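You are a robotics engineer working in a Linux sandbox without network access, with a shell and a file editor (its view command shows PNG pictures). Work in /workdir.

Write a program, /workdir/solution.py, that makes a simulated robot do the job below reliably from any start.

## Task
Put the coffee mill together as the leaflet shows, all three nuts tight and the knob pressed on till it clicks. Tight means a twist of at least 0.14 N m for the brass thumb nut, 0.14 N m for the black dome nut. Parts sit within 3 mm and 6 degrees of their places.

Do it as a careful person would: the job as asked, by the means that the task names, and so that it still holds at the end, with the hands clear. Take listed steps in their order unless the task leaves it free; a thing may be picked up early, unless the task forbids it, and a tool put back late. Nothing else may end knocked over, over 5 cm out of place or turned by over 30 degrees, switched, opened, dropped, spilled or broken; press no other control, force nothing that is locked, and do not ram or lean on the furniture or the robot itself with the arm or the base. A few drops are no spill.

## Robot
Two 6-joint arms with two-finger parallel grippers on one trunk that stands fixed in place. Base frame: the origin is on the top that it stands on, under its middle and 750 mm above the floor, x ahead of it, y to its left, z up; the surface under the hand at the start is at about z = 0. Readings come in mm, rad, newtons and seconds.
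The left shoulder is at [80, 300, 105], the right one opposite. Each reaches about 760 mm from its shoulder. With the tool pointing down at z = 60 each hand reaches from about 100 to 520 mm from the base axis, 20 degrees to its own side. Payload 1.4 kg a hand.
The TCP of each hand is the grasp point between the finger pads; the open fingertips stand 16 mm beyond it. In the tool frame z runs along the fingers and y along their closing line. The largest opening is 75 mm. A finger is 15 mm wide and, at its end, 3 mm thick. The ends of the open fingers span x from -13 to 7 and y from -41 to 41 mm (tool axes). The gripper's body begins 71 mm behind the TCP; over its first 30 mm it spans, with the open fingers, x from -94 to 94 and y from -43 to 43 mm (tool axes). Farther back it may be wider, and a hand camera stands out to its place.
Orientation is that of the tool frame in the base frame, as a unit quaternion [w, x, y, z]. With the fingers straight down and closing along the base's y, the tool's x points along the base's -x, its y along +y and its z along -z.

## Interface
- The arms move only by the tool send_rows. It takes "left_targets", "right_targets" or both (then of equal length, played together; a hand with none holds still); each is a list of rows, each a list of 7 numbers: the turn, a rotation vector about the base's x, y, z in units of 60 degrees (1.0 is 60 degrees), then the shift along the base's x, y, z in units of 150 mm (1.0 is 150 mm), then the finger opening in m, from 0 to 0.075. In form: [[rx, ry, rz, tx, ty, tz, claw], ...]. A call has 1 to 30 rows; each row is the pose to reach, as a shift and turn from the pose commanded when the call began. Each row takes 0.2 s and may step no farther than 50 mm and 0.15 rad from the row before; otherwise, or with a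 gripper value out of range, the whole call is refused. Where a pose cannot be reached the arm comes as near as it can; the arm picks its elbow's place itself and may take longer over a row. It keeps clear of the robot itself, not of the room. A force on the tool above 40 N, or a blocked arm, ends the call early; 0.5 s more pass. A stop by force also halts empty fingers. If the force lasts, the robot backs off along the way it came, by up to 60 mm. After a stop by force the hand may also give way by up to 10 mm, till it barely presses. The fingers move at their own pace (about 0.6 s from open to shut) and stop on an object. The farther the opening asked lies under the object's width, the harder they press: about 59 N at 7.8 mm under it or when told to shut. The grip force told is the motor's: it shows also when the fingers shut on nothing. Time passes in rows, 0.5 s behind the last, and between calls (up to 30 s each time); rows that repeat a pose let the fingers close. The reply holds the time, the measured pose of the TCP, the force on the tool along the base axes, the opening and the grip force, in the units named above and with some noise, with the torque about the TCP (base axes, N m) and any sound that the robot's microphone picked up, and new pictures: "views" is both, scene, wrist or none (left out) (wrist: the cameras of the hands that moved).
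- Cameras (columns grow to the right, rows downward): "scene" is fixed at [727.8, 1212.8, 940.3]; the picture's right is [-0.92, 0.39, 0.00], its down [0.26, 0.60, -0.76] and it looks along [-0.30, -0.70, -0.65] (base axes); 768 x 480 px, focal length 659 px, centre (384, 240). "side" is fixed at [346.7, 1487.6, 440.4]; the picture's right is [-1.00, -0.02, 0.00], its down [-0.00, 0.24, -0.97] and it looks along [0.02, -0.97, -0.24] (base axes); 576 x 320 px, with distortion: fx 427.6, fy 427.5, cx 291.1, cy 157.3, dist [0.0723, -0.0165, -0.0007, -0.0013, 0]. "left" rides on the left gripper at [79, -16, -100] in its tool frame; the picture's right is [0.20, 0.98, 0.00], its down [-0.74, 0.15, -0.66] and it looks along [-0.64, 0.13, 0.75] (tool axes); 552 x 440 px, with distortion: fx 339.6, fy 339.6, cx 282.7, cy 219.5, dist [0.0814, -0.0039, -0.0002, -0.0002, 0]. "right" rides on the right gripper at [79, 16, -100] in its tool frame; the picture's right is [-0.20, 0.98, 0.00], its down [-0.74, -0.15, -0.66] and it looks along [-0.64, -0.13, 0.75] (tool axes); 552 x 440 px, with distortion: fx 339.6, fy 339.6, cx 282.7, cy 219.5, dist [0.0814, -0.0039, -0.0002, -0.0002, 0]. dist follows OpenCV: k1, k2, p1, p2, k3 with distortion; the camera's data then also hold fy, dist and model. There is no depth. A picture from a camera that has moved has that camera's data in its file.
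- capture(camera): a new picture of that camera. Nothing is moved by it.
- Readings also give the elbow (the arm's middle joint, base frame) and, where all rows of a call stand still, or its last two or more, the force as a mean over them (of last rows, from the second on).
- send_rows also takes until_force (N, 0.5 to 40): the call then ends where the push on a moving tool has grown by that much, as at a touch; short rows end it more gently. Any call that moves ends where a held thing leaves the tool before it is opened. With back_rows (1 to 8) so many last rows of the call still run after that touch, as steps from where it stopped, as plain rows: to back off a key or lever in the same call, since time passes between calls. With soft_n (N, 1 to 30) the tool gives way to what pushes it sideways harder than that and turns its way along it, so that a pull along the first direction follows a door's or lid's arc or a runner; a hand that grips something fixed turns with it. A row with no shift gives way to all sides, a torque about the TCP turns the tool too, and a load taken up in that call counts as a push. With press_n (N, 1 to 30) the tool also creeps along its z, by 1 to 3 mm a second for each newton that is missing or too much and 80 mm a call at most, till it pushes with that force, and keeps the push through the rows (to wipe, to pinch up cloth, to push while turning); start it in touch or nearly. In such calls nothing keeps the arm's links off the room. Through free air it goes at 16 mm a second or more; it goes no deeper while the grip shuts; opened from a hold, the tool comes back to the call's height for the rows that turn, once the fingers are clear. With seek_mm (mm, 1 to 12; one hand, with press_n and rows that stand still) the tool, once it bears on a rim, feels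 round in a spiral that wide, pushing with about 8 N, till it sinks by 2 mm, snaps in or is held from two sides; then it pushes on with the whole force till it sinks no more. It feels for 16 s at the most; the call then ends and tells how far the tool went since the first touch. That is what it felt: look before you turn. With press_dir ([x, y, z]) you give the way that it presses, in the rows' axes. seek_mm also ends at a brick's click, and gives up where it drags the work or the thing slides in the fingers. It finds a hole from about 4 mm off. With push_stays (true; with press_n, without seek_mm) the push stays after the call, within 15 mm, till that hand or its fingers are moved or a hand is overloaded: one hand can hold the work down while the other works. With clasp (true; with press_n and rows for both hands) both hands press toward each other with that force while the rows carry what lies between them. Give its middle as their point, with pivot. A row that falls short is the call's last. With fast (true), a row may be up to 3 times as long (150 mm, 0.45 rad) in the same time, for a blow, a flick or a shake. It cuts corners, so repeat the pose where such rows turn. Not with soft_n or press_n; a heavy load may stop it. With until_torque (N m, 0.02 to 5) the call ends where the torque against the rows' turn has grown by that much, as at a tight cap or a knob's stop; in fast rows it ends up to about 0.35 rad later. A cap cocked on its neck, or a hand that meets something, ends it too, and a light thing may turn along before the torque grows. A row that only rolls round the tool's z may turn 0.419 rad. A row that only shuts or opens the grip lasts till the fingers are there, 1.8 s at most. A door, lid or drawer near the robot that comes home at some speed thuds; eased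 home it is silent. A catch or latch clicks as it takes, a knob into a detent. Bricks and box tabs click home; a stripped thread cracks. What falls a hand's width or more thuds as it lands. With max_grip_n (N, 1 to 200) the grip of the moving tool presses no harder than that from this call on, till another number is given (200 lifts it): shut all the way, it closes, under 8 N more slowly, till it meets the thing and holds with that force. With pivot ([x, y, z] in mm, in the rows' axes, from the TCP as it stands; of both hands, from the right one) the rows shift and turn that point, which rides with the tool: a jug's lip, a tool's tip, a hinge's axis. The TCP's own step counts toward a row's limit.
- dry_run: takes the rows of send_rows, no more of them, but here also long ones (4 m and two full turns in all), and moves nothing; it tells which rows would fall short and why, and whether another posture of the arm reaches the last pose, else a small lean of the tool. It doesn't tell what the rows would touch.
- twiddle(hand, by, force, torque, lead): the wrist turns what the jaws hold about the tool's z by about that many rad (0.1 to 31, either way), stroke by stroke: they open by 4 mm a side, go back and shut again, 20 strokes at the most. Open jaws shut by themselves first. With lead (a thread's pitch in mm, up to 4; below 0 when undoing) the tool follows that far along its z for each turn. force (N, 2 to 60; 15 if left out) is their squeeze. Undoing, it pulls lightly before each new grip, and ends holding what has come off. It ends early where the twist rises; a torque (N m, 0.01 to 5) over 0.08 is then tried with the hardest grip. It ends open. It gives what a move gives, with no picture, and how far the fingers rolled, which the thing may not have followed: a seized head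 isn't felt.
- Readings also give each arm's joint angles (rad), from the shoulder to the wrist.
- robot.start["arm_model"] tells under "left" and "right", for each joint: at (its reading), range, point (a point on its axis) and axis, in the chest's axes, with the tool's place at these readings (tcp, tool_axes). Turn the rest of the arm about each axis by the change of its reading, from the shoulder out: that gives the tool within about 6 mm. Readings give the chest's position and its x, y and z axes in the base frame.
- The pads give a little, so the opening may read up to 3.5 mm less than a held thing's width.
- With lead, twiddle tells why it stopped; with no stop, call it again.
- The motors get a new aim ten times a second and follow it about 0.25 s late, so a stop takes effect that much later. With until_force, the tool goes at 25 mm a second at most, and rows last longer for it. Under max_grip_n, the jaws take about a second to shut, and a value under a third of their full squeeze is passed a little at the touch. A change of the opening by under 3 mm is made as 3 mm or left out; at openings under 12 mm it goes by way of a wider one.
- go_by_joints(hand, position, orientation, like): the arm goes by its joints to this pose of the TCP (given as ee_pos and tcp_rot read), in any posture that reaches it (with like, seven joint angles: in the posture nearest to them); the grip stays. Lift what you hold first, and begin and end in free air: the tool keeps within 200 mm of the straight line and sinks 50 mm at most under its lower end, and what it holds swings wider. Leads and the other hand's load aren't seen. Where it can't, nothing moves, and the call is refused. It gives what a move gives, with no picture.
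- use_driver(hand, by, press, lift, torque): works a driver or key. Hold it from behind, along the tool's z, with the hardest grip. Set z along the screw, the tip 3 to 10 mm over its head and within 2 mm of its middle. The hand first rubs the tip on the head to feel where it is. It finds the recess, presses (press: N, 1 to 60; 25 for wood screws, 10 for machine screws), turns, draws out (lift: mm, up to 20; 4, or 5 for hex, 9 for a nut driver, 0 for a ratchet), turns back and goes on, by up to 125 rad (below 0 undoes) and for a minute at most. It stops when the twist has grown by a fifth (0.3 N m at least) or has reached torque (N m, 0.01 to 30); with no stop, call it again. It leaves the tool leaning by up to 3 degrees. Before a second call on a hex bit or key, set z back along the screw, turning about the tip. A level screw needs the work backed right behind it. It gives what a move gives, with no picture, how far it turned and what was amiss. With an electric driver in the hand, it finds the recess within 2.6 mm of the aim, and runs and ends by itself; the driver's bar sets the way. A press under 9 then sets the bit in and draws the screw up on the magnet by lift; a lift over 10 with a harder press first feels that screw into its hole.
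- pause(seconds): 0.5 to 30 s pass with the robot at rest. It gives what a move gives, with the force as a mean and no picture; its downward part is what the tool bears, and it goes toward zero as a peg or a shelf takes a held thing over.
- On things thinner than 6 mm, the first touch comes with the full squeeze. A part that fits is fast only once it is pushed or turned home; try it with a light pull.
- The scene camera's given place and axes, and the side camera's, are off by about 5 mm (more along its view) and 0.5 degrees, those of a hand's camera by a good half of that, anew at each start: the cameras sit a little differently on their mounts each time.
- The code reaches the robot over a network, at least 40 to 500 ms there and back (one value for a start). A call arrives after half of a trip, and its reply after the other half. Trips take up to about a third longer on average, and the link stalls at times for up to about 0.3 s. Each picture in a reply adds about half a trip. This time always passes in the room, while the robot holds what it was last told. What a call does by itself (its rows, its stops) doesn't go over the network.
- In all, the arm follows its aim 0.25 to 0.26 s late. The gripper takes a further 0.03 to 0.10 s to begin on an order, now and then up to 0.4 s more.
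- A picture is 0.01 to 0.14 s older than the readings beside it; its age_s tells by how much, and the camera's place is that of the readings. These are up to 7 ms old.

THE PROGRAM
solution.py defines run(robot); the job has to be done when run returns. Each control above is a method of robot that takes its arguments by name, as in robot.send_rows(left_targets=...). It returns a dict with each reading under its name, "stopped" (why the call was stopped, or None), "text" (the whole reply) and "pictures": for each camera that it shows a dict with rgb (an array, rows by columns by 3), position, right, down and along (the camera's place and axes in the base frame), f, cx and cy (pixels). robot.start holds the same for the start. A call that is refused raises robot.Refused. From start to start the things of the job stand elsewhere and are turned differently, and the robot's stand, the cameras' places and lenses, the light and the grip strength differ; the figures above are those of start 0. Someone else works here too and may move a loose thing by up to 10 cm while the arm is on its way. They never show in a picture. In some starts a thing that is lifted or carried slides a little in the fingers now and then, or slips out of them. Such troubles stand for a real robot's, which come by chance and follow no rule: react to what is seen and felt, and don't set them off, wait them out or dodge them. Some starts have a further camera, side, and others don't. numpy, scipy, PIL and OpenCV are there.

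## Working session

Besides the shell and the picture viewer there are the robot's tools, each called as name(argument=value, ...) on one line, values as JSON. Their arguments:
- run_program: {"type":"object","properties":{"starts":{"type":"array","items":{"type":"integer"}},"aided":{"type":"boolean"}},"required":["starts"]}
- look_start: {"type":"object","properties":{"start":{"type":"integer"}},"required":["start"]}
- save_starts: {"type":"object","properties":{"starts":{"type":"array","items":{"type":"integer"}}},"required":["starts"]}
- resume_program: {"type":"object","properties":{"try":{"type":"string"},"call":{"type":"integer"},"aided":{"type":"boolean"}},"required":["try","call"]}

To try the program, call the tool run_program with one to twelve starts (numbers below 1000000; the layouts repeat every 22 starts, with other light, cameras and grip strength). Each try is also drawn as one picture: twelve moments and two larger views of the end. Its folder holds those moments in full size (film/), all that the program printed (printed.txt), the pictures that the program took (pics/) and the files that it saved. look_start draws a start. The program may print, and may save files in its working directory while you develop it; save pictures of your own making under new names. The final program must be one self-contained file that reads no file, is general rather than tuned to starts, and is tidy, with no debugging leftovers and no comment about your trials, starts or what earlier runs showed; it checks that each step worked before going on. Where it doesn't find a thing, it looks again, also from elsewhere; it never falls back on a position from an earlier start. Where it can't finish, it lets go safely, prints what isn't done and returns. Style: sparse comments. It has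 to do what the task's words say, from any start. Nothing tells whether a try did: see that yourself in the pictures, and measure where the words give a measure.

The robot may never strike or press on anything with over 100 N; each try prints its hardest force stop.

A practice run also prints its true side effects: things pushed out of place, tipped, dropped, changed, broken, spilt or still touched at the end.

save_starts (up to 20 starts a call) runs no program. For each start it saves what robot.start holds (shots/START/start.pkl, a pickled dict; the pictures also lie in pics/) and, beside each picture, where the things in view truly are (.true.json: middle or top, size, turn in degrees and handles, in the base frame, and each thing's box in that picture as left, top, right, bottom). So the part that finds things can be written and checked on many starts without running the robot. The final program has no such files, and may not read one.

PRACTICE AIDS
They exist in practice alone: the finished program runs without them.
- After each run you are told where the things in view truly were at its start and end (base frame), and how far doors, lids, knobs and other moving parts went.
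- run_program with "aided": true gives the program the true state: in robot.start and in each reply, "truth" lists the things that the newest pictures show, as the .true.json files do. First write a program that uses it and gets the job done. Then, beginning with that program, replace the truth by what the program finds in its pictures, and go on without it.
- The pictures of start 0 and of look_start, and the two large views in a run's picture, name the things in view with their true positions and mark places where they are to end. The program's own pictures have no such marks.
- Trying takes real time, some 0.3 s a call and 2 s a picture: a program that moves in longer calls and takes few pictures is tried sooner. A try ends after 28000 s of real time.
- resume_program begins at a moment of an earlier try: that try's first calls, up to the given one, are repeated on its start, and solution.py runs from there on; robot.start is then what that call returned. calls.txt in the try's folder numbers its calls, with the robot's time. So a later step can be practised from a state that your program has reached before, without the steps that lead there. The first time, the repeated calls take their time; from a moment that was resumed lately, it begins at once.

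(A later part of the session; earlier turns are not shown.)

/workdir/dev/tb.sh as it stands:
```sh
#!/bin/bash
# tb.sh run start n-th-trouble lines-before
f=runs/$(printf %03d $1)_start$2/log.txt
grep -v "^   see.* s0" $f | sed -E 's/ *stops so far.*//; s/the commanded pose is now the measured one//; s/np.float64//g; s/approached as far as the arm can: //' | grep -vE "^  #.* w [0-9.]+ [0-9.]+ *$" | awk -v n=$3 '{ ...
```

```bash
cd /workdir; cat src/90_job.py
```

```text
# ---------------------------------------------------------------- the job

WEIGHT = 13.0
IN_SLOT = spread((0.7, 2.2, 0.25), (0.3, 0.3, 0.6))
DROOP = turned(np.eye(4), vec(0, 12.5 * DEG, 0), vec(19.5, 0, 0))


class Job:
    def __init__(self, robot):
        self.world = World(robot)
        self.planner, self.finder, self.undo = Planner(self.world), Finder(self.world), {}
        self.troubles, self.balks, self.surveyed, self.pointings = 0, 0, False, 0

    # ------------------------------------------------------------ taking and putting down

    def grasp(self, move):
        """Shut the fingers on a thing as planned. False if it isn't where it was thought to be."""
        world, arm, thing, hold, G = self.world, move.arm, move.thing, move.hold, move.G
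        was, rise = thing.T, self.planner.rise(thing)
        self.planner.tried.append(was @ G)
        world.open(arm, hold.opening + 4 * (hold.shut == 0))
        world.travel(arm, arm.nearest(lifted(was @ G, rise), 10))
        if not world.check(arm, thing) or norm(twist(was @ G, thing.T @ G) * (1, 1, 1, 50, 50, 50)) > 22:
            return False
        path, others = [arm.nearest(lifted(thing.T @ G, h), 2) for h in (15, 0)], world.obstacles(skip=[thing])
        if any(q is None for q in path) or world.room(arm, path, hold.opening, None, others, -2) < -2:
            return False
        arm.opening = hold.opening
        arm.line(lifted(thing.T @ G, min(rise, 22)))
        if not world.look(arm, thing)[thing]:
            world.rise(arm, rise)
            thing.lose(thing.middle)
            return False
        goal = lifted(thing.T @ G, 1)
        if arm.line(goal, 6) and norm(arm.miss(goal, PAD)) < 9:
            world.look(arm, thing)
            arm.settle(thing.T @ G, 0.8)
            arm.jaws(hold.shut)
            if abs(arm.width + 1.5 * (1 if hold.shut == 0 else -1) - hold.width) < 4:
                self.balks = 0
                return True
            arm.jaws(hold.opening)
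        self.balks += 1
        self.planner.whim += 0.5
        world.rise(arm, rise)
        return False

    def take(self, move):
        world, arm, thing, rise = self.world, move.arm, move.thing, self.planner.rise(move.thing)
        if not self.grasp(move):
            return False
        origin = self.undo[thing].goal if thing.on(world["body"]) and thing in self.undo else thing.T
        self.undo[thing] = Move(arm, thing, move.hold, move.G, thing.T if thing.name == "body" else origin)
        world.attach(arm, thing, apply(move.G, PAD))
        top, arm.load = lifted(arm.T, rise), WEIGHT * (thing.name == "body")
        outward = unit((top[:3, 3] - arm.base[:3, 3]) * (1, 1, 0))
        for aside in (0, 8, 18, -8):
            arm.heard = ""
            if arm.line(shifted(top, aside * outward), 8, 15):
                break
            if "would meet" not in arm.heard:
                raise Stuck(f"the {thing.name} is held fast")
        world.watch(arm)
        return True

    def put(self, move):
        """Set the held thing down on the table at the move's goal."""
        world, arm, thing = self.world, move.arm, move.thing

        def tool(height):
            return lifted(move.goal @ inv(thing.node.T), height)

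        if thing.name != "body":
            world.travel(arm, arm.nearest(tool(RISE), 15))
        world.look(arm, *world.near(move.goal[:3, 3]))
        arm.line(tool(8), 10, 15)
        for depth in (3, 8):
            arm.line(tool(-depth), 5, 10)
            if thing.T[2, 3] - move.goal[2, 3] > 1.5 - depth:
                break
        self.let_go(arm, move.hold.opening, None)
        world.rise(arm, RISE)
        world.check(arm, thing)

    def let_go(self, arm, opening, parent):
        thing, arm.held, arm.load = arm.held, None, 0.0
        arm.follow([arm.q], 8)
        if parent:
            thing.hang(parent, SNUG)
        else:
            thing.lay(thing.T, 2)
        arm.jaws(opening)

    def shift(self, move):
        if self.take(move):
            self.put(move)

    def fetch(self, thing):
        """Get a part into a hand that can fit it; it may have to be brought nearer, turned or freed first."""
        planner = self.planner
        for _ in range(12):
            self.finder.find_lost()
            move = self.balks < 2 and (planner.to_seat(thing) or self.world.stand_back() and planner.to_seat(thing))
            if move and self.take(move):
                return move
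            if not move:
                self.rearrange(thing)
        raise Stuck(f"the {thing.name} could not be taken")

    def rearrange(self, thing):
        """Carry or push a thing to a better place, or clear away what prevents that."""
        planner, balked = self.planner, self.balks > 1
        try:
            self.world.stand_back(thing)
            self.balks *= not balked
            if balked and self.nudge(thing):
                return
            move = planner.to_spot(thing) or planner.to_clear(thing, planner.can_take)
            if not move and self.nudge(thing):
                return
            move = move or planner.to_clear(thing, planner.nudging)
            if not move:
                thing.lose(thing.middle)
                raise Stuck(f"the {thing.name} is out of reach")
            self.shift(move)
        finally:
            for arm in self.world.arms:
                arm.rest = arm.usual_rest

    def nudge(self, thing):
        """Push or draw a thing over the table. False if there is no way to."""
        world, was, plan = self.world, thing.middle, self.planner.nudging(thing)
        if not plan:
            return False
        arm, width, T, push = plan
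        if not arm.held:
            world.open(arm, width)
        world.travel(arm, arm.nearest(lifted(T, RISE), 10))
        if world.check(arm, thing) and norm(thing.middle - was) < 15:
            T = shifted(T, (thing.middle - was) * (1, 1, 0))
            arm.line(lifted(T, RISE), within=12)
            arm.load = -1.5
            arm.line(T, 8, 12)
            arm.line(shifted(T, push), 7, 12)
            arm.load = 0.0
            world.rise(arm, RISE + 10)
            thing.lose(thing.middle + push / 2)
        return True

    def draw_in(self):
        """Use the spindle, while it is in the hand, as a hook for what lies beyond the fingers' reach."""
        planner = self.planner
        for _ in range(6):
            far = [t for t in planner.loose() if planner.remoteness(t.middle) > 690]
            far = [t for t in far if planner.remoteness(t.middle) > 735 or not planner.can_take(t, planner.loose())]
            if not any(map(self.nudge, far)):
                return
            self.finder.find_lost()

    # ------------------------------------------------------------ the steps

    def place_body(self, body):
        planner = self.planner
        if any(t.parent is body for t in self.world.things.values()):
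            planner.site, body.done = body.T, True
            return
        moved = np.array([planner.choose_site()])
        for _ in range(10):
            self.finder.find_lost()
            blockers = [thing for thing, blocks, _ in planner.in_the_way(planner.site[None], moved) if blocks[0]]
            if blockers:
                self.rearrange(blockers[0])
                continue
            if moved[0]:
                move = planner.to_site(planner.site)
                if not move:
                    break
                if not self.take(move):
                    continue
                move.arm.follow(move.path, 16)
                self.put(move)
                if not body.known or norm(twist(planner.site, body.T) * (1, 1, 1, 150, 150, 150)) > 30:
                    break
            planner.site, body.done = body.T, True
            return
        raise Stuck("the body could not be set in a good place")

    def insert(self, thing):
        """Fetch a part and bring it into its seat; it is still held."""
        move = self.fetch(thing)
        if thing.name == "spindle":
            self.draw_in()
        for wary in (thing.name == "knob", True):
            fitting = Fitting(self.world, move)
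            if fitting.lower(wary) or thing.name == "knob" and fitting.snapped():
                return move, fitting
            fitting.withdraw()
        self.planner.tried.append(fitting.tool_at(fitting.seat.rest))
        if thing.name == "drawer":
            self.surveyed = self.world["body"].done = False
        raise Stuck(f"the {thing.name} does not go in")

    def release(self, move, fitting, height):
        """Let go of a part, which then comes to rest at this height in its seat."""
        thing, seat = move.thing, fitting.seat
        place = move.goal @ seat.frame @ flat(0, 0, fitting.turn, height) @ inv(seat.frame)
        if thing.name == "crank":
            place = place @ DROOP
        self.let_go(move.arm, move.hold.opening, fitting.parent)
        thing.put(place, spread((0.6, 0.6, 0.4), (0.5, 0.5, 2)), fitting.parent, LOOSE.get(thing.name, SNUG))
        self.world.rise(move.arm, 28)
        self.world.watch(move.arm, fitting.parent)

    def seated(self, arm, thing):
        """Whether the camera shows a part in its seat. A loose crank droops; the round knob's tilt hardly shows."""
        if not self.world.check(arm, thing):
            return False
        seat, T = SEATS[thing.name], thing.node.T
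        droop, tilt = {"crank": (3.3, 16), "knob": (0, 12)}.get(thing.name, (0, 4))
        miss = seat.frame[:3, :3].T @ (T[:3, 3] - seat.place)
        return abs(miss[2] - droop) < 2.4 and norm(miss[:2]) < 2.8 and tilt_of(T) < tilt * DEG

    def stays(self, thing):
        """Whether a new look shows that a part which was let go over its seat is in it."""
        if thing.parent is not self.world[SEATS[thing.name].parent]:
            return False
        arm = self.finder.approach(thing.middle, unit(thing.middle * (1, 1, 0)) - 1.5 * UP, 170, [thing])
        return bool(arm) and self.seated(arm, thing)

    def fit(self, thing):
        thing.done = self.stays(thing)
        if not thing.done:
            move, fitting = self.insert(thing)
            self.release(move, fitting, 0.0)
            thing.done = self.seated(move.arm, thing)

    def fit_drawer(self, drawer):
        world, seat = self.world, SEATS["drawer"]
        if drawer.parent is None:
            move, fitting = self.insert(drawer)
            self.release(move, fitting, fitting.offset()[2])
        for beyond in (12, 30, 55):
            if not drawer.known:
                return
            arm, poses = self.planner.pushing(drawer)
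            world.open(arm, 0)
            world.travel(arm, arm.nearest(poses[0]))
            if not world.check(arm, drawer):
                return
            arm, poses = self.planner.pushing(drawer, arm)
            arm.line(poses[1])
            arm.line(poses[2], 8)
            arm.play([arm.q + arm.yielded(arm.q, world["body"].T[:3, 1] * beyond / 3, (0, 0, 8))], 8)
            gap = (arm.T[:3, 3] - poses[2][:3, 3]) @ -world["body"].T[:3, 1]
            drawer.put(pose(np.add(seat.place, (0, -max(gap, 0), 0))), 2 * IN_SLOT, world["body"], IN_SLOT)
            arm.line(shifted(poses[2], world["body"].T[:3, 1] * -(max(gap, 0) + 10)), 10)
            world.rise(arm, RISE)
            world.watch(arm, world["body"])
            if self.seated(arm, drawer):
                drawer.done = True
                return

    def take_on(self, nut):
        """Bring open fingers down round a nut, ready to turn it."""
        world, dome = self.world, nut.name == "dome"
        obstacles = world.obstacles(skip=[nut, world["crank"]] if dome else [nut])
        crank = yaw_of(world["crank"].T) if dome and not nut.fast else None
        plan = self.planner.turning(nut, world["body"].T, obstacles, crank)
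        if not plan:
            raise Stuck(f"there is no room to turn the {nut.name}")
        turning = Turning(world, nut, *plan[1:])
        turning.enter()
        return turning

    def fit_nut(self, nut):
        """Screw a nut on. The spindle would spin with the dome nut, so the other hand bars the crank's way."""
        world, seat, crank = self.world, SEATS[nut.name], self.world["crank"]
        if nut.parent is None:
            move, fitting = self.insert(nut)
            self.release(move, fitting, seat.rest)
        turning = self.take_on(nut)
        helper = world.other(turning.arm)
        if turning.post:
            world.open(helper, 0)
            world.travel(helper, helper.nearest(turning.post[0]), False)
            world.watch(helper, world["hopper"])
            helper.line(turning.post[1])
            crank.lose(crank.middle)
        tight = turning.tighten()
        nut.put(pose(seat.place), spread((0.4, 0.4, 0.3), 0.5), nut.parent, spread((1, 1, 4), 2))
        turning.leave()
        if turning.post:
            helper.line(turning.post[0], 8, 20)
            world.park(helper)
        nut.fast = nut.done = self.seated(turning.arm, nut) and tight

    def swing_crank(self):
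        """Turn the crank by its nut to where the leaflet has it."""
        world, crank = self.world, self.world["crank"]
        for _ in range(3):
            if abs(self.crank_error()) < 6 * DEG:
                return
            turning = self.take_on(world["dome"])
            turn = self.crank_error()
            try:
                turning.turn_by(turn)
            finally:
                crank.lose(crank.middle)
            turning.leave()
            self.finder.find_lost()

    def fit_knob(self, knob):
        """Press the knob on. One that sits on its pin and takes a second hard push without a click is home."""
        knob.done = knob.fast and self.stays(knob)
        if knob.done or not knob.known:
            return
        on_pin = knob.parent is not None
        if on_pin:
            move = self.grip([knob.T])
            move.goal, move.arm.heard = flat(*SEATS["knob"].place[:2], yaw_of(knob.node.T), SEATS["knob"].place[2]), ""
            self.world.attach(move.arm, knob, apply(move.G, PAD))
            fitting = Fitting(self.world, move)
        else:
            self.swing_crank()
            move, fitting = self.insert(knob)
        try:
            if not fitting.press(-12 if on_pin else -6) and not on_pin:
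                fitting.withdraw()
                fitting.parent.lose(fitting.parent.middle)
                raise Stuck("the knob has missed its seat")
            knob.fast = on_pin
        finally:
            knob.fast |= fitting.snapped()
            if move.arm.holds and (knob.fast or fitting.offset()[2] < fitting.seat.clear):
                self.release(move, fitting, 0.0 if knob.fast else fitting.offset()[2])
        knob.done = self.seated(move.arm, knob) and knob.fast

    def grip(self, way):
        """Shut the fingers on the knob where it is, in a grip that can follow these poses."""
        ways = np.array([[way[-1], lifted(way[-1], 28)]])
        move = self.planner.choose(self.world["knob"], way[-1:], ways, np.zeros(1), SEATS["knob"])
        if not move or not self.grasp(move):
            raise Stuck("the knob could not be gripped")
        return move

    def crank_error(self):
        return wrap(yaw_of(self.world["body"].T) - yaw_of(self.world["crank"].T))

    def point_crank(self):
        """Lead the crank round by its knob, toward where the leaflet has it."""
        world, knob = self.world, self.world["knob"]
        turn, axis = np.clip(self.crank_error(), -30 * DEG, 30 * DEG), world["spindle"].T[:3, 3]
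        way = [shifted(knob.T, apply(turned(np.eye(4), UP * a, axis), knob.middle) - knob.middle)
               for a in np.linspace(0, turn, 4)[1:]]
        move = self.grip(way)
        arm, G = move.arm, inv(knob.T) @ move.arm.T
        for T in way:
            arm.line(T @ G, 6)
        arm.settle(way[-1] @ G, 1.0, counts=(1, 1, 0))
        arm.jaws(move.hold.opening)
        world.spin(bearing(apply(arm.T @ inv(G), knob.solid.middle) - axis))
        world.rise(arm, 28)
        world.check(arm, world["crank"])

    # ------------------------------------------------------------ the whole

    def put_back(self, move):
        if move.thing.name == "spindle" and tilt_of(move.goal) < 20 * DEG:
            move = Move(move.arm, move.thing, move.hold, move.G, inv(self.world["block"].T) @ move.goal)
            fitting = Fitting(self.world, move, STAND)
            fitting.lower()
            self.release(move, fitting, 0.0)
        else:
            self.put(move)

    def recover(self):
        """Empty the hands and take them out of the way."""
        world = self.world
        for arm in sorted(world.arms, key=lambda a: a.T[2, 3]):
            thing, arm.load = arm.held, WEIGHT * (arm.held is world["body"])
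            if thing and not arm.holds:
                arm.held, arm.load = None, 0.0
                thing.lose(thing.middle)
            elif thing:
                world.rise(arm, 30)
                self.put_back(self.undo[thing])
            elif arm.width > 5 and arm.squeeze > 5:
                arm.jaws(arm.width + 12)
            if norm((arm.q - arm.rest) * LEVER) > 30:
                world.rise(arm, RISE)
        for arm in world.arms:
            world.park(arm)

    def advance(self):
        """Do the first step that is still open. False if there is none."""
        world = self.world
        self.finder.find_lost()
        thing = next((world[name] for name in ("body", *SEATS) if not world[name].done), None)
        if thing:
            steps = {"body": self.place_body, "drawer": self.fit_drawer, "nut": self.fit_nut, "dome": self.fit_nut,
                     "knob": self.fit_knob}
            steps.get(thing.kind, self.fit)(thing)
            if not thing.done:
                raise Stuck(f"the {thing.name} is not in its place")
        elif abs(self.crank_error()) > (1.5 + self.pointings / 2) * DEG and self.pointings < 8:
            self.pointings += 1
            self.point_crank()
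        else:
            return False
        return True

    def attempt(self, action):
        """Whether an action went through."""
        try:
            action()
            return True
        except (Stuck, self.world.robot.Refused) as trouble:
            print(trouble)
            return False

    def work(self):
        if any(arm.held for arm in self.world.arms):
            self.recover()
        if not self.surveyed:
            self.finder.survey()
            self.surveyed = True
        while self.advance():
            self.troubles, self.planner.whim, self.planner.tried = 0, 0.0, []

    def run(self):
        for arm in self.world.arms:
            self.attempt(lambda: self.world.wake(arm))
        for _ in range(30):
            if self.attempt(self.work) or self.troubles > 6:
                break
            self.troubles += 1
            self.planner.whim += 0.5
            self.attempt(self.recover)
        for _ in range(3):
            if self.attempt(self.recover):
                break
        missing = [name for name in SEATS if not (self.world[name].done and self.world[name].known)]
        print("Not in place: " + ", ".join(missing) if missing else "The mill is put together.")


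def run(robot):
    Job(robot).run()
```

```bash
cd /workdir; cat src/78_finder.py; dev/tb.sh 58 370 1 40 220
```

```text
# ---------------------------------------------------------------- looking for what is lost

SURE = 0.45
ON_BLOCK = spread((0.4, 0.4, 0.1), (0.5, 0.5, 3))
CLAMPED = spread(0.6, (1, 1, 5))
ASIDE = (1.1, -0.5), (-0.4, 0.8), (2.1, -1.6)
LOOKOUT = vec(0, -0.45, 1.62, 1.48, 0, 0)


class Finder:
    """Finds things in pictures of the whole table and makes sure of each from close by."""

    def __init__(self, world):
        self.world, self.tried, self.views, eye = world, [], [], world.scene.T
        self.centre = eye[:3, 3] - eye[:3, 2] * eye[2, 3] / eye[2, 2]

    def lost(self):
        return [t for t in self.world.things.values() if not t.known]

    def survey(self):
        self.find_lost()
        self.square(self.world["body"])
        self.face(self.world["body"])

    def find_lost(self):
        world, self.tried, self.views = self.world, [], []
        scenes, again = itertools.tee(self.scenes())
        if not world["easel"].known:
            self.find_easel(again)
        for thing in self.lost():
            seats = [SEATS[thing.name]] * (8 if thing.done else 2) if thing.name in SEATS else []
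            seats += [STAND] * (thing.name == "spindle")
            if thing.hint is not None and not thing.known and not any(self.in_seat(thing, seat) for seat in seats):
                self.inspect(thing, vec(*thing.hint[:2], thing.solid.middle[2]), 150, sides=3)
        for n, view in enumerate(itertools.chain(scenes, self.close_ups()) if self.lost() else ()):
            self.follow_up(view, n)
            if not self.lost():
                return
        if self.lost():
            raise Stuck("not found: " + ", ".join(t.name for t in self.lost()))

    def scenes(self):
        """The scene camera's pictures, with the arms swung aside in several ways."""
        world = self.world
        for swings in ASIDE:
            for arm, swing in zip(world.arms, swings):
                world.travel(arm, RAISED + (swing, 0, 0, 0, 0, 0), False)
            yield View(world, Picture(world.robot.capture(camera="scene")["pictures"]["scene"]))

    def lookouts(self):
        """Pictures all round from a hand that stays drawn in and aloft."""
        world, arm = self.world, self.world.left
        for swing in (-0.4, -0.8, 0, 0.4, -1.2, 0.8):
            world.travel(arm, LOOKOUT + (swing, 0, 0, 0, 0, 0))
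            yield View(world, world.snap(arm), arm)

    def close_ups(self):
        """The close pictures taken so far, then the table patch by patch."""
        world = self.world
        yield from self.views[:]
        patches = np.array([(x, y, 0) for x in range(-3, 4) for y in range(-3, 4)]) * 190 + self.centre
        near = next((t.hint for t in self.lost() if t.hint is not None), self.centre)
        for patch in sorted(patches[world.beyond_table(patches) < 170], key=lambda p: norm(p - near)):
            arm = self.approach(patch, -UP, 340, world.things.values())
            if arm:
                yield View(world, world.snap(arm), arm)

    def find_easel(self, scenes):
        """Find the leaflet, which stands high, before the hands reach out anywhere."""
        easel, found = self.world["easel"], []
        for view in itertools.chain(scenes, self.lookouts()):
            found += [(fit.worth, fit, view) for fit in view.boards(easel, self.centre, 560, 8)[:1]]
            if found and found[-1][0] > 0.8:
                break
        worth, fit, view = max(found, key=lambda f: f[0], default=(0, None, None))
        if worth < 0.4:
            raise Stuck("not found: the leaflet")
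        self.note(easel, fit, view.source())

    def follow_up(self, view, n):
        """Inspect the places where a picture seems to show lost things; the later it is, the less sure they may be."""
        world = self.world
        for thing in self.lost():
            if thing.known or thing.name == "spindle" and not world["block"].known:
                continue
            centre = world["body"].middle if world["body"].known else self.centre
            fits = view.sightings(thing, centre, 450 if thing.name == "body" else 680, 6)
            for fit in fits:
                fit.worth -= max(norm(fit.spot - centre) - 450, 0) / 1000
            for fit in sorted((f for f in fits if self.plausible(thing, f.spot)), key=lambda f: -f.worth)[:3]:
                if fit.worth > max(0.3 - 0.06 * n, 0.15) and not thing.known:
                    self.inspect(thing, fit.spot, 70, 2 * (fit.worth > SURE))
            if thing.known and not view.arm:
                world.measure(view.pic, view.source, thing)

    def vacant(self, thing, spot, others=None):
        return all(t.solid.distance(apply(inv(t.T), [spot]))[0] > 6 for t in others or self.world.things.values()
                   if t.known and not t.on(thing))

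    def plausible(self, thing, spot):
        """Whether a thing can lie at a spot: one that has been seen before is not far from the others."""
        return self.vacant(thing, spot) and (thing.hint is None or self.world.beyond_table(spot) < 170)

    def approach(self, point, wish, far, skip=()):
        """Bring a hand's camera before a point. Gives the arm, or None."""
        world = self.world
        for arm in sorted(world.arms, key=lambda a: norm(point - a.base[:3, 3]) - 250 * (a is world.left)):
            if norm(point - arm.base[:3, 3]) < 950:
                world.park(world.other(arm))
                q = world.vantage(arm, point, wish, far, skip)
                if q is not None:
                    world.travel(arm, q)
                    return arm
        return None

    def inspect(self, thing, spot, reach, again=0, sides=1):
        """Look at a place from close by and from several sides; more often while something like the thing shows."""
        if sum(other is thing and norm(spot - place) < 30 for other, place in self.tried) > again:
            return
        self.tried.append((thing, spot))
        start, slant = self.world.rng.uniform(0, 2 * PI), 0.4 if thing.hint is None else 0.9
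        skip = [t for t in self.world.things.values() if t.on(thing) or not self.vacant(thing, spot, [t])]
        for n in range(3 + sides):
            arm = self.approach(spot, rz(start + 2.4 * n) @ (slant, 0, -1), 150 + reach / 2 + thing.solid.radius, skip)
            fit = arm and self.recognise(arm, thing, spot, reach, SURE - 0.03 * min(n, 3))
            if fit and fit.worth > 0.18 + 0.05 * n:
                spot, reach = fit.spot, 70
            elif arm:
                sides -= 1
            if thing.known or not sides:
                return

    def recognise(self, arm, thing, spot, reach, sure):
        """Note the lost things that fit near a spot better than any like them. Gives the sought one's best fit."""
        world = self.world
        pic = world.snap(arm)
        for other in world.near(spot) + [world["easel"]]:
            world.measure(pic, arm.camera, other, arm)
        view, kinds = View(world, pic, arm), {}
        self.views += [view] * (len(self.views) < 12)
        for other in sorted(world.things.values(), key=lambda t: (t is not thing, t.known)):
            searched = other.hint is not None or other.name not in ("spindle", "easel")
            if other is thing or searched and not other.done and 0.45 < other.solid.radius / thing.solid.radius < 2.2:
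                kinds.setdefault(other.kind, other)
        fits, taken, rest = [(fit, t) for t in kinds.values() for fit in view.closely(t, spot, reach)], [], []
        for fit, other in sorted(fits, key=lambda f: -f[0].worth - 0.002 * f[1].solid.radius):
            if any(norm(fit.spot - p) < r for p, r in taken) or not self.plausible(other, fit.spot):
                continue
            if fit.worth > sure:
                taken.append((fit.spot, other.solid.radius))
                if not other.known:
                    self.note(other, fit, arm.camera())
                    if other.name == "block" and not world["spindle"].known:
                        self.mount_spindle(pic, arm)
            elif other is thing:
                rest.append(fit)
        return best_of(rest)

    def note(self, thing, fit, camera):
        if thing.name == "body" and thing.hint is not None:
            thing.lay(flat(*fit.place[:2, 3], yaw_of(thing.T) + wrap(yaw_of(fit.place) - yaw_of(thing.T), PI / 2)), 10)
        else:
            thing.lay(fit.place, 40)
            self.world.belief.update(camera.inverse() @ thing.tool(), fit.T, *fit.blunted())
        if thing.hint is None:
            self.world.mark_table()

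    def mount_spindle(self, pic, arm):
        spindle, block = self.world["spindle"], self.world["block"]
        spindle.put(pose(STAND.place), ON_BLOCK, block, ON_BLOCK)
        if not self.world.measure(pic, arm.camera, spindle, arm, need=0.45):
            spindle.lose(block.middle)

    def square(self, body):
        """Give the body a quarter turn in the belief if its studs and notches show better that way."""
        world, marks = self.world, []
        arm = self.approach(apply(body.T, PLATE * UP), -UP, 240, [body])
        pic = arm and world.snap(arm)
        fit = arm and world.sight(pic, arm, body)
        if not fit:
            body.lose(body.middle)
            body.hint = None
            raise Stuck("the body cannot be made out")
        for T in (fit.T, fit.T @ flat(0, 0, PI / 2)):
            line = Outline(pic, body.solid, T, world.screens(arm.camera().T, arm, body), 1500)
            inner = (line.P[:, 2] > POCKET) & (np.abs(line.P[:, :2]).max(1) < 58)
            marks.append(line.weight[inner] @ (line.equations(T, 1.5)[2][inner] - 0.35))
        if marks[1] > marks[0]:
            self.turn(body, PI / 2)

    def turn(self, body, angle):
        self.world.belief.assign(body.node, body.node.value() @ flat(0, 0, angle))
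        self.world.belief.loosen(body.node, ON_TABLE)

    def face(self, body):
        """Turn the body round in the belief if the wall with the dark opening proves to be the other one."""
        vote = 0.0
        for aside, side in itertools.product((0, 0.5, -0.5), (-1, 1)):
            out = rz(aside) @ body.T[:3, 1] * side
            arm = abs(vote) < 0.17 and self.approach(apply(body.T, (0, 75 * side, 35)), -out - 0.9 * UP, 230)
            vote += side * self.opening(arm, body, side) if arm else 0
        if not vote:
            raise Stuck("the body's front cannot be made out")
        if vote > 0:
            self.turn(body, PI)

    def opening(self, arm, body, side):
        """Above zero if a wall is darker between the jambs that the opening would have, else below."""
        world, pic = self.world, self.world.snap(arm)
        fit, camera = world.sight(pic, arm, body), arm.camera().T
        facing = fit and unit(inv(fit.T)[:3, 3] - (0, 65 * side, 35))[1] * side
        if not fit or facing < 0.32:
            return 0.0
        C = apply(fit.T, [(s * (x - inward), 65 * side, z) for inward in (0, 10.5) for s in (1, -1) for x in (50, 53)
                          for z in range(16, 49, 4)])
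        seen = pic.within(pic.project(C)) & ~blocked(apply(camera, C), camera[:3, 3], world.trunk())
        for solid, T, grow in world.screens(camera, arm, body):
            seen &= ~solid.hides(apply(inv(T), C), inv(T)[:3, 3], grow + 1)
        jamb, inner = pic.sample(pic.tone, pic.project(C)).mean(1).reshape(2, -1)
        darker = (jamb - inner)[seen.reshape(2, -1).all(0)]
        if len(darker) < 6:
            return 0.0
        return (np.clip(np.median(darker), 0, 0.35) - 0.1) * min(1, len(darker) / 16) * min(1, facing / 0.5)

    def in_seat(self, thing, seat):
        """Look for a part in a seat and on the way into it."""
        world, parent = self.world, self.world[seat.parent]
        if not parent.known or not parent.done and seat is not STAND:
            return False
        spot = apply(parent.T @ pose(seat.place), thing.solid.middle * (thing.name != "crank"))
        if norm((thing.hint - spot)[:2]) > 40 + thing.solid.radius:
            return False
        out = parent.T[:3, 1] if seat.level else rz(world.rng.uniform(0, 2 * PI))[:, 0]
        mill = [t for t in world.things.values() if t.on(parent.root) or t.on(thing)]
        arm = self.approach(spot, 0.6 * out - UP, 160 + 1.5 * thing.solid.radius, mill)
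        if not arm:
            return False
        pic, found, crank = world.snap(arm), [], thing.name == "crank"
        world.sight(pic, arm, parent.root)
        U, A, clamped = arm.camera().inverse() @ parent.tool(), adjoint(seat.frame), crank and world["dome"].fast
        loose = CLAMPED if clamped else A @ spread((1.5, 1.5, 6), (3, 3, 6)) @ A.T
        screens = world.screens(arm.camera().T, arm, thing)
        heights = [0] if clamped else np.arange(0, seat.gates[0], 11)
        for height, turn in itertools.product(heights, TURNS if crank else [0]):
            V = U @ (pose(seat.place) @ seat.frame @ flat(0, 0, turn, height) @ inv(seat.frame))
            fit = locate(pic, thing.solid, V.T, world.belief.spread(V) + loose, screens, world.rng)
            if fit and fit.part > 0.3 + 0.2 * crank and fit.score > (SEEN + 0.1) * thing.solid.crisp:
                found.append((fit.score - 0.004 * fit.surprise, inv(U.T) @ fit.T))
        if found:
            T = max(found, key=lambda f: f[0])[1]
            if clamped:
                thing.put(pose(seat.place, rz(yaw_of(T))), spread(0.4, (1, 1, 2)), parent, CLAMPED)
            else:
                thing.put(T, SNUG, parent, LOOSE.get(thing.name, SNUG))
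        return bool(found)


  put ('body', array([-3.9, -0. ,  0.1, -0.3, -0.1,  0.3]), None)
== CK body call 97 t 317.1 real 795
  to_seat drawer left w8 lean0 q[1.37 0.72 1.14 1.31 0.03 0.36]
  take (True, 'drawer', 9.1, 'level 30.7/31.0', 'call', 113, 't', 340.0, None)
  ACROSS drawer (True, False) [ -1.8  45.2 114.6   0.6  -0.1  -0.7] -> [ -1.8  45.2 114.6   0.6  -0.1  -0.7] 116
  sink 98.4 [  2.    1.1 112.5  -2.3  -0.5   0.4] F[-0.4 -3.8  0.8]
  peck (107.4, False, array([ -0.4,   6.9, 110.3,  -2.5,  -0.2,   0.6]))
  ACROSS drawer (True, False) [ -1.9   6.9 112.2   0.3   0.2  -0. ] -> [ -1.9   7.  112.1   0.4   0.2  -0. ] 138
  sink 98.4 [  1.3   5.9 110.4  -2.4  -0.6   0.6] F[-1.9 -4.9  4.4]
  peck (107.4, False, array([ -0.1,   6.2, 108.4,  -2.5,  -0.2,   1.3]))
  sink 98.4 [  2.    2.  108.7  -2.   -0.3   1.2] F[ 0.  -1.7 -0.3]
  peck (107.4, False, array([ -2. ,   3.1, 106.8,  -1.2,  -0.6,   1. ]))
   see#169 body FAILED 0.36 p0.67 [ 3.6 -6.1  0.1 -1.  -3.   0.1]
   see#169 body FAILED 0.36 p0.67 [ 7.6 -1.1 -2.  -0.7 -2.5  2.7]
  ACROSS drawer (True, False) [ -3.4   3.3 112.3   0.2   0.3   0.8] -> [ -3.5   3.6 112.7  -0.7   0.4   0.4] 171
  sink 98.4 [  1.5   1.9 107.3  -1.4  -0.8  -0.8] F[ 0.  -2.9  1.3]
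  peck (107.4, False, array([  2.9,   4.1, 107.1,  -1. ,  -0.5,  -0.9]))
  sink 98.4 [  2.    2.9 107.3  -1.5  -0.5   0.4] F[-0.2 -2.6 -0.5]
  peck (107.4, False, array([  1.3,   4.3, 107.2,  -1.4,  -0.5,  -0. ]))
  sink 117.0 [ -0.3   5.8 116.7  -0.    0.   -0.1] F[-0.4  3.4 -0.4]
  ACROSS drawer (True, False) [  0.2  50.9 117.3   0.2   0.1   0.4] -> [  0.2  50.9 117.3   0.2   0.1   0.4] 202
  sink 98.4 [  2.7   2.  111.2  -2.6  -0.5   0.7] F[ 0.6 -4.1  0. ]
  peck (107.4, False, array([  1.8,   5.1, 110.9,  -2.2,  -0.5,   0.6]))
  ACROSS drawer (True, False) [  0.2   6.5 113.1  -0.1   0.1   0. ] -> [  0.2   6.5 113.1  -0.1   0.1   0. ] 222
  sink 98.4 [  1.8   2.8 111.3  -2.3  -0.4   0.5] F[ 0.7 -4.6  0.5]
  peck (107.4, False, array([ -2.6,   6.7, 110.4,  -2.4,   0.1,   0.8]))
  sink 98.4 [  0.5   6.7 101.1  -0.7  -0.    1.3] F[ 0.3 -3.1  2.3]
  sink 38.0 [ 1.   5.7 45.3 -1.3 -0.1  1.6] F[ 0.  -2.3  1.3]
   see#257 body FAILED 0.39 p0.20 [-1.  -3.8 -3.1  1.4 -0.8  0.1]
   see#257 drawer FAILED 0.39 p0.36 [-1.4  7.7  1.2 -0.9 -0.   0.5]
  seated (np.False_, 'drawer', array([ 5.3 , -2.44, -0.07]), 'tilt 0.7', None)
  seated (False, 'drawer', array([ 4.83, -0.31,  0.16]), 'tilt 1.0', None)
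   see#277 body FAILED 0.11 p0.24 [-0.2 -0.9  0.2 -0.2 -0.2 -0.4]
   see#277 drawer FAILED 0.07 p0.26 [-1.5  0.5 -0.1 -0.   0.2  0.6]
   see#278 body FAILED 0.13 p0.24 [-0.3 11.1 -0.  -0.1  0.  -5. ]
   see#278 drawer FAILED 0.07 p0.26 [-1.4 -0.4 -0.2 -0.8  0.4  0.3]
   see#278 drawer FAILED 0.16 p0.26 [-5.8 29.5 -0.9 -1.5 -0.5 -4.3]
   see#280 body FAILED 0.30 p0.72 [11.7 13.8  8.   2.8 -0.1 -3. ]
  seated (np.False_, 'drawer', array([-0.35, 18.18,  0.35]), 'tilt 1.1', None)
!! TROUBLE Stuck('the drawer is not in its place') call 281 work advance advance
```

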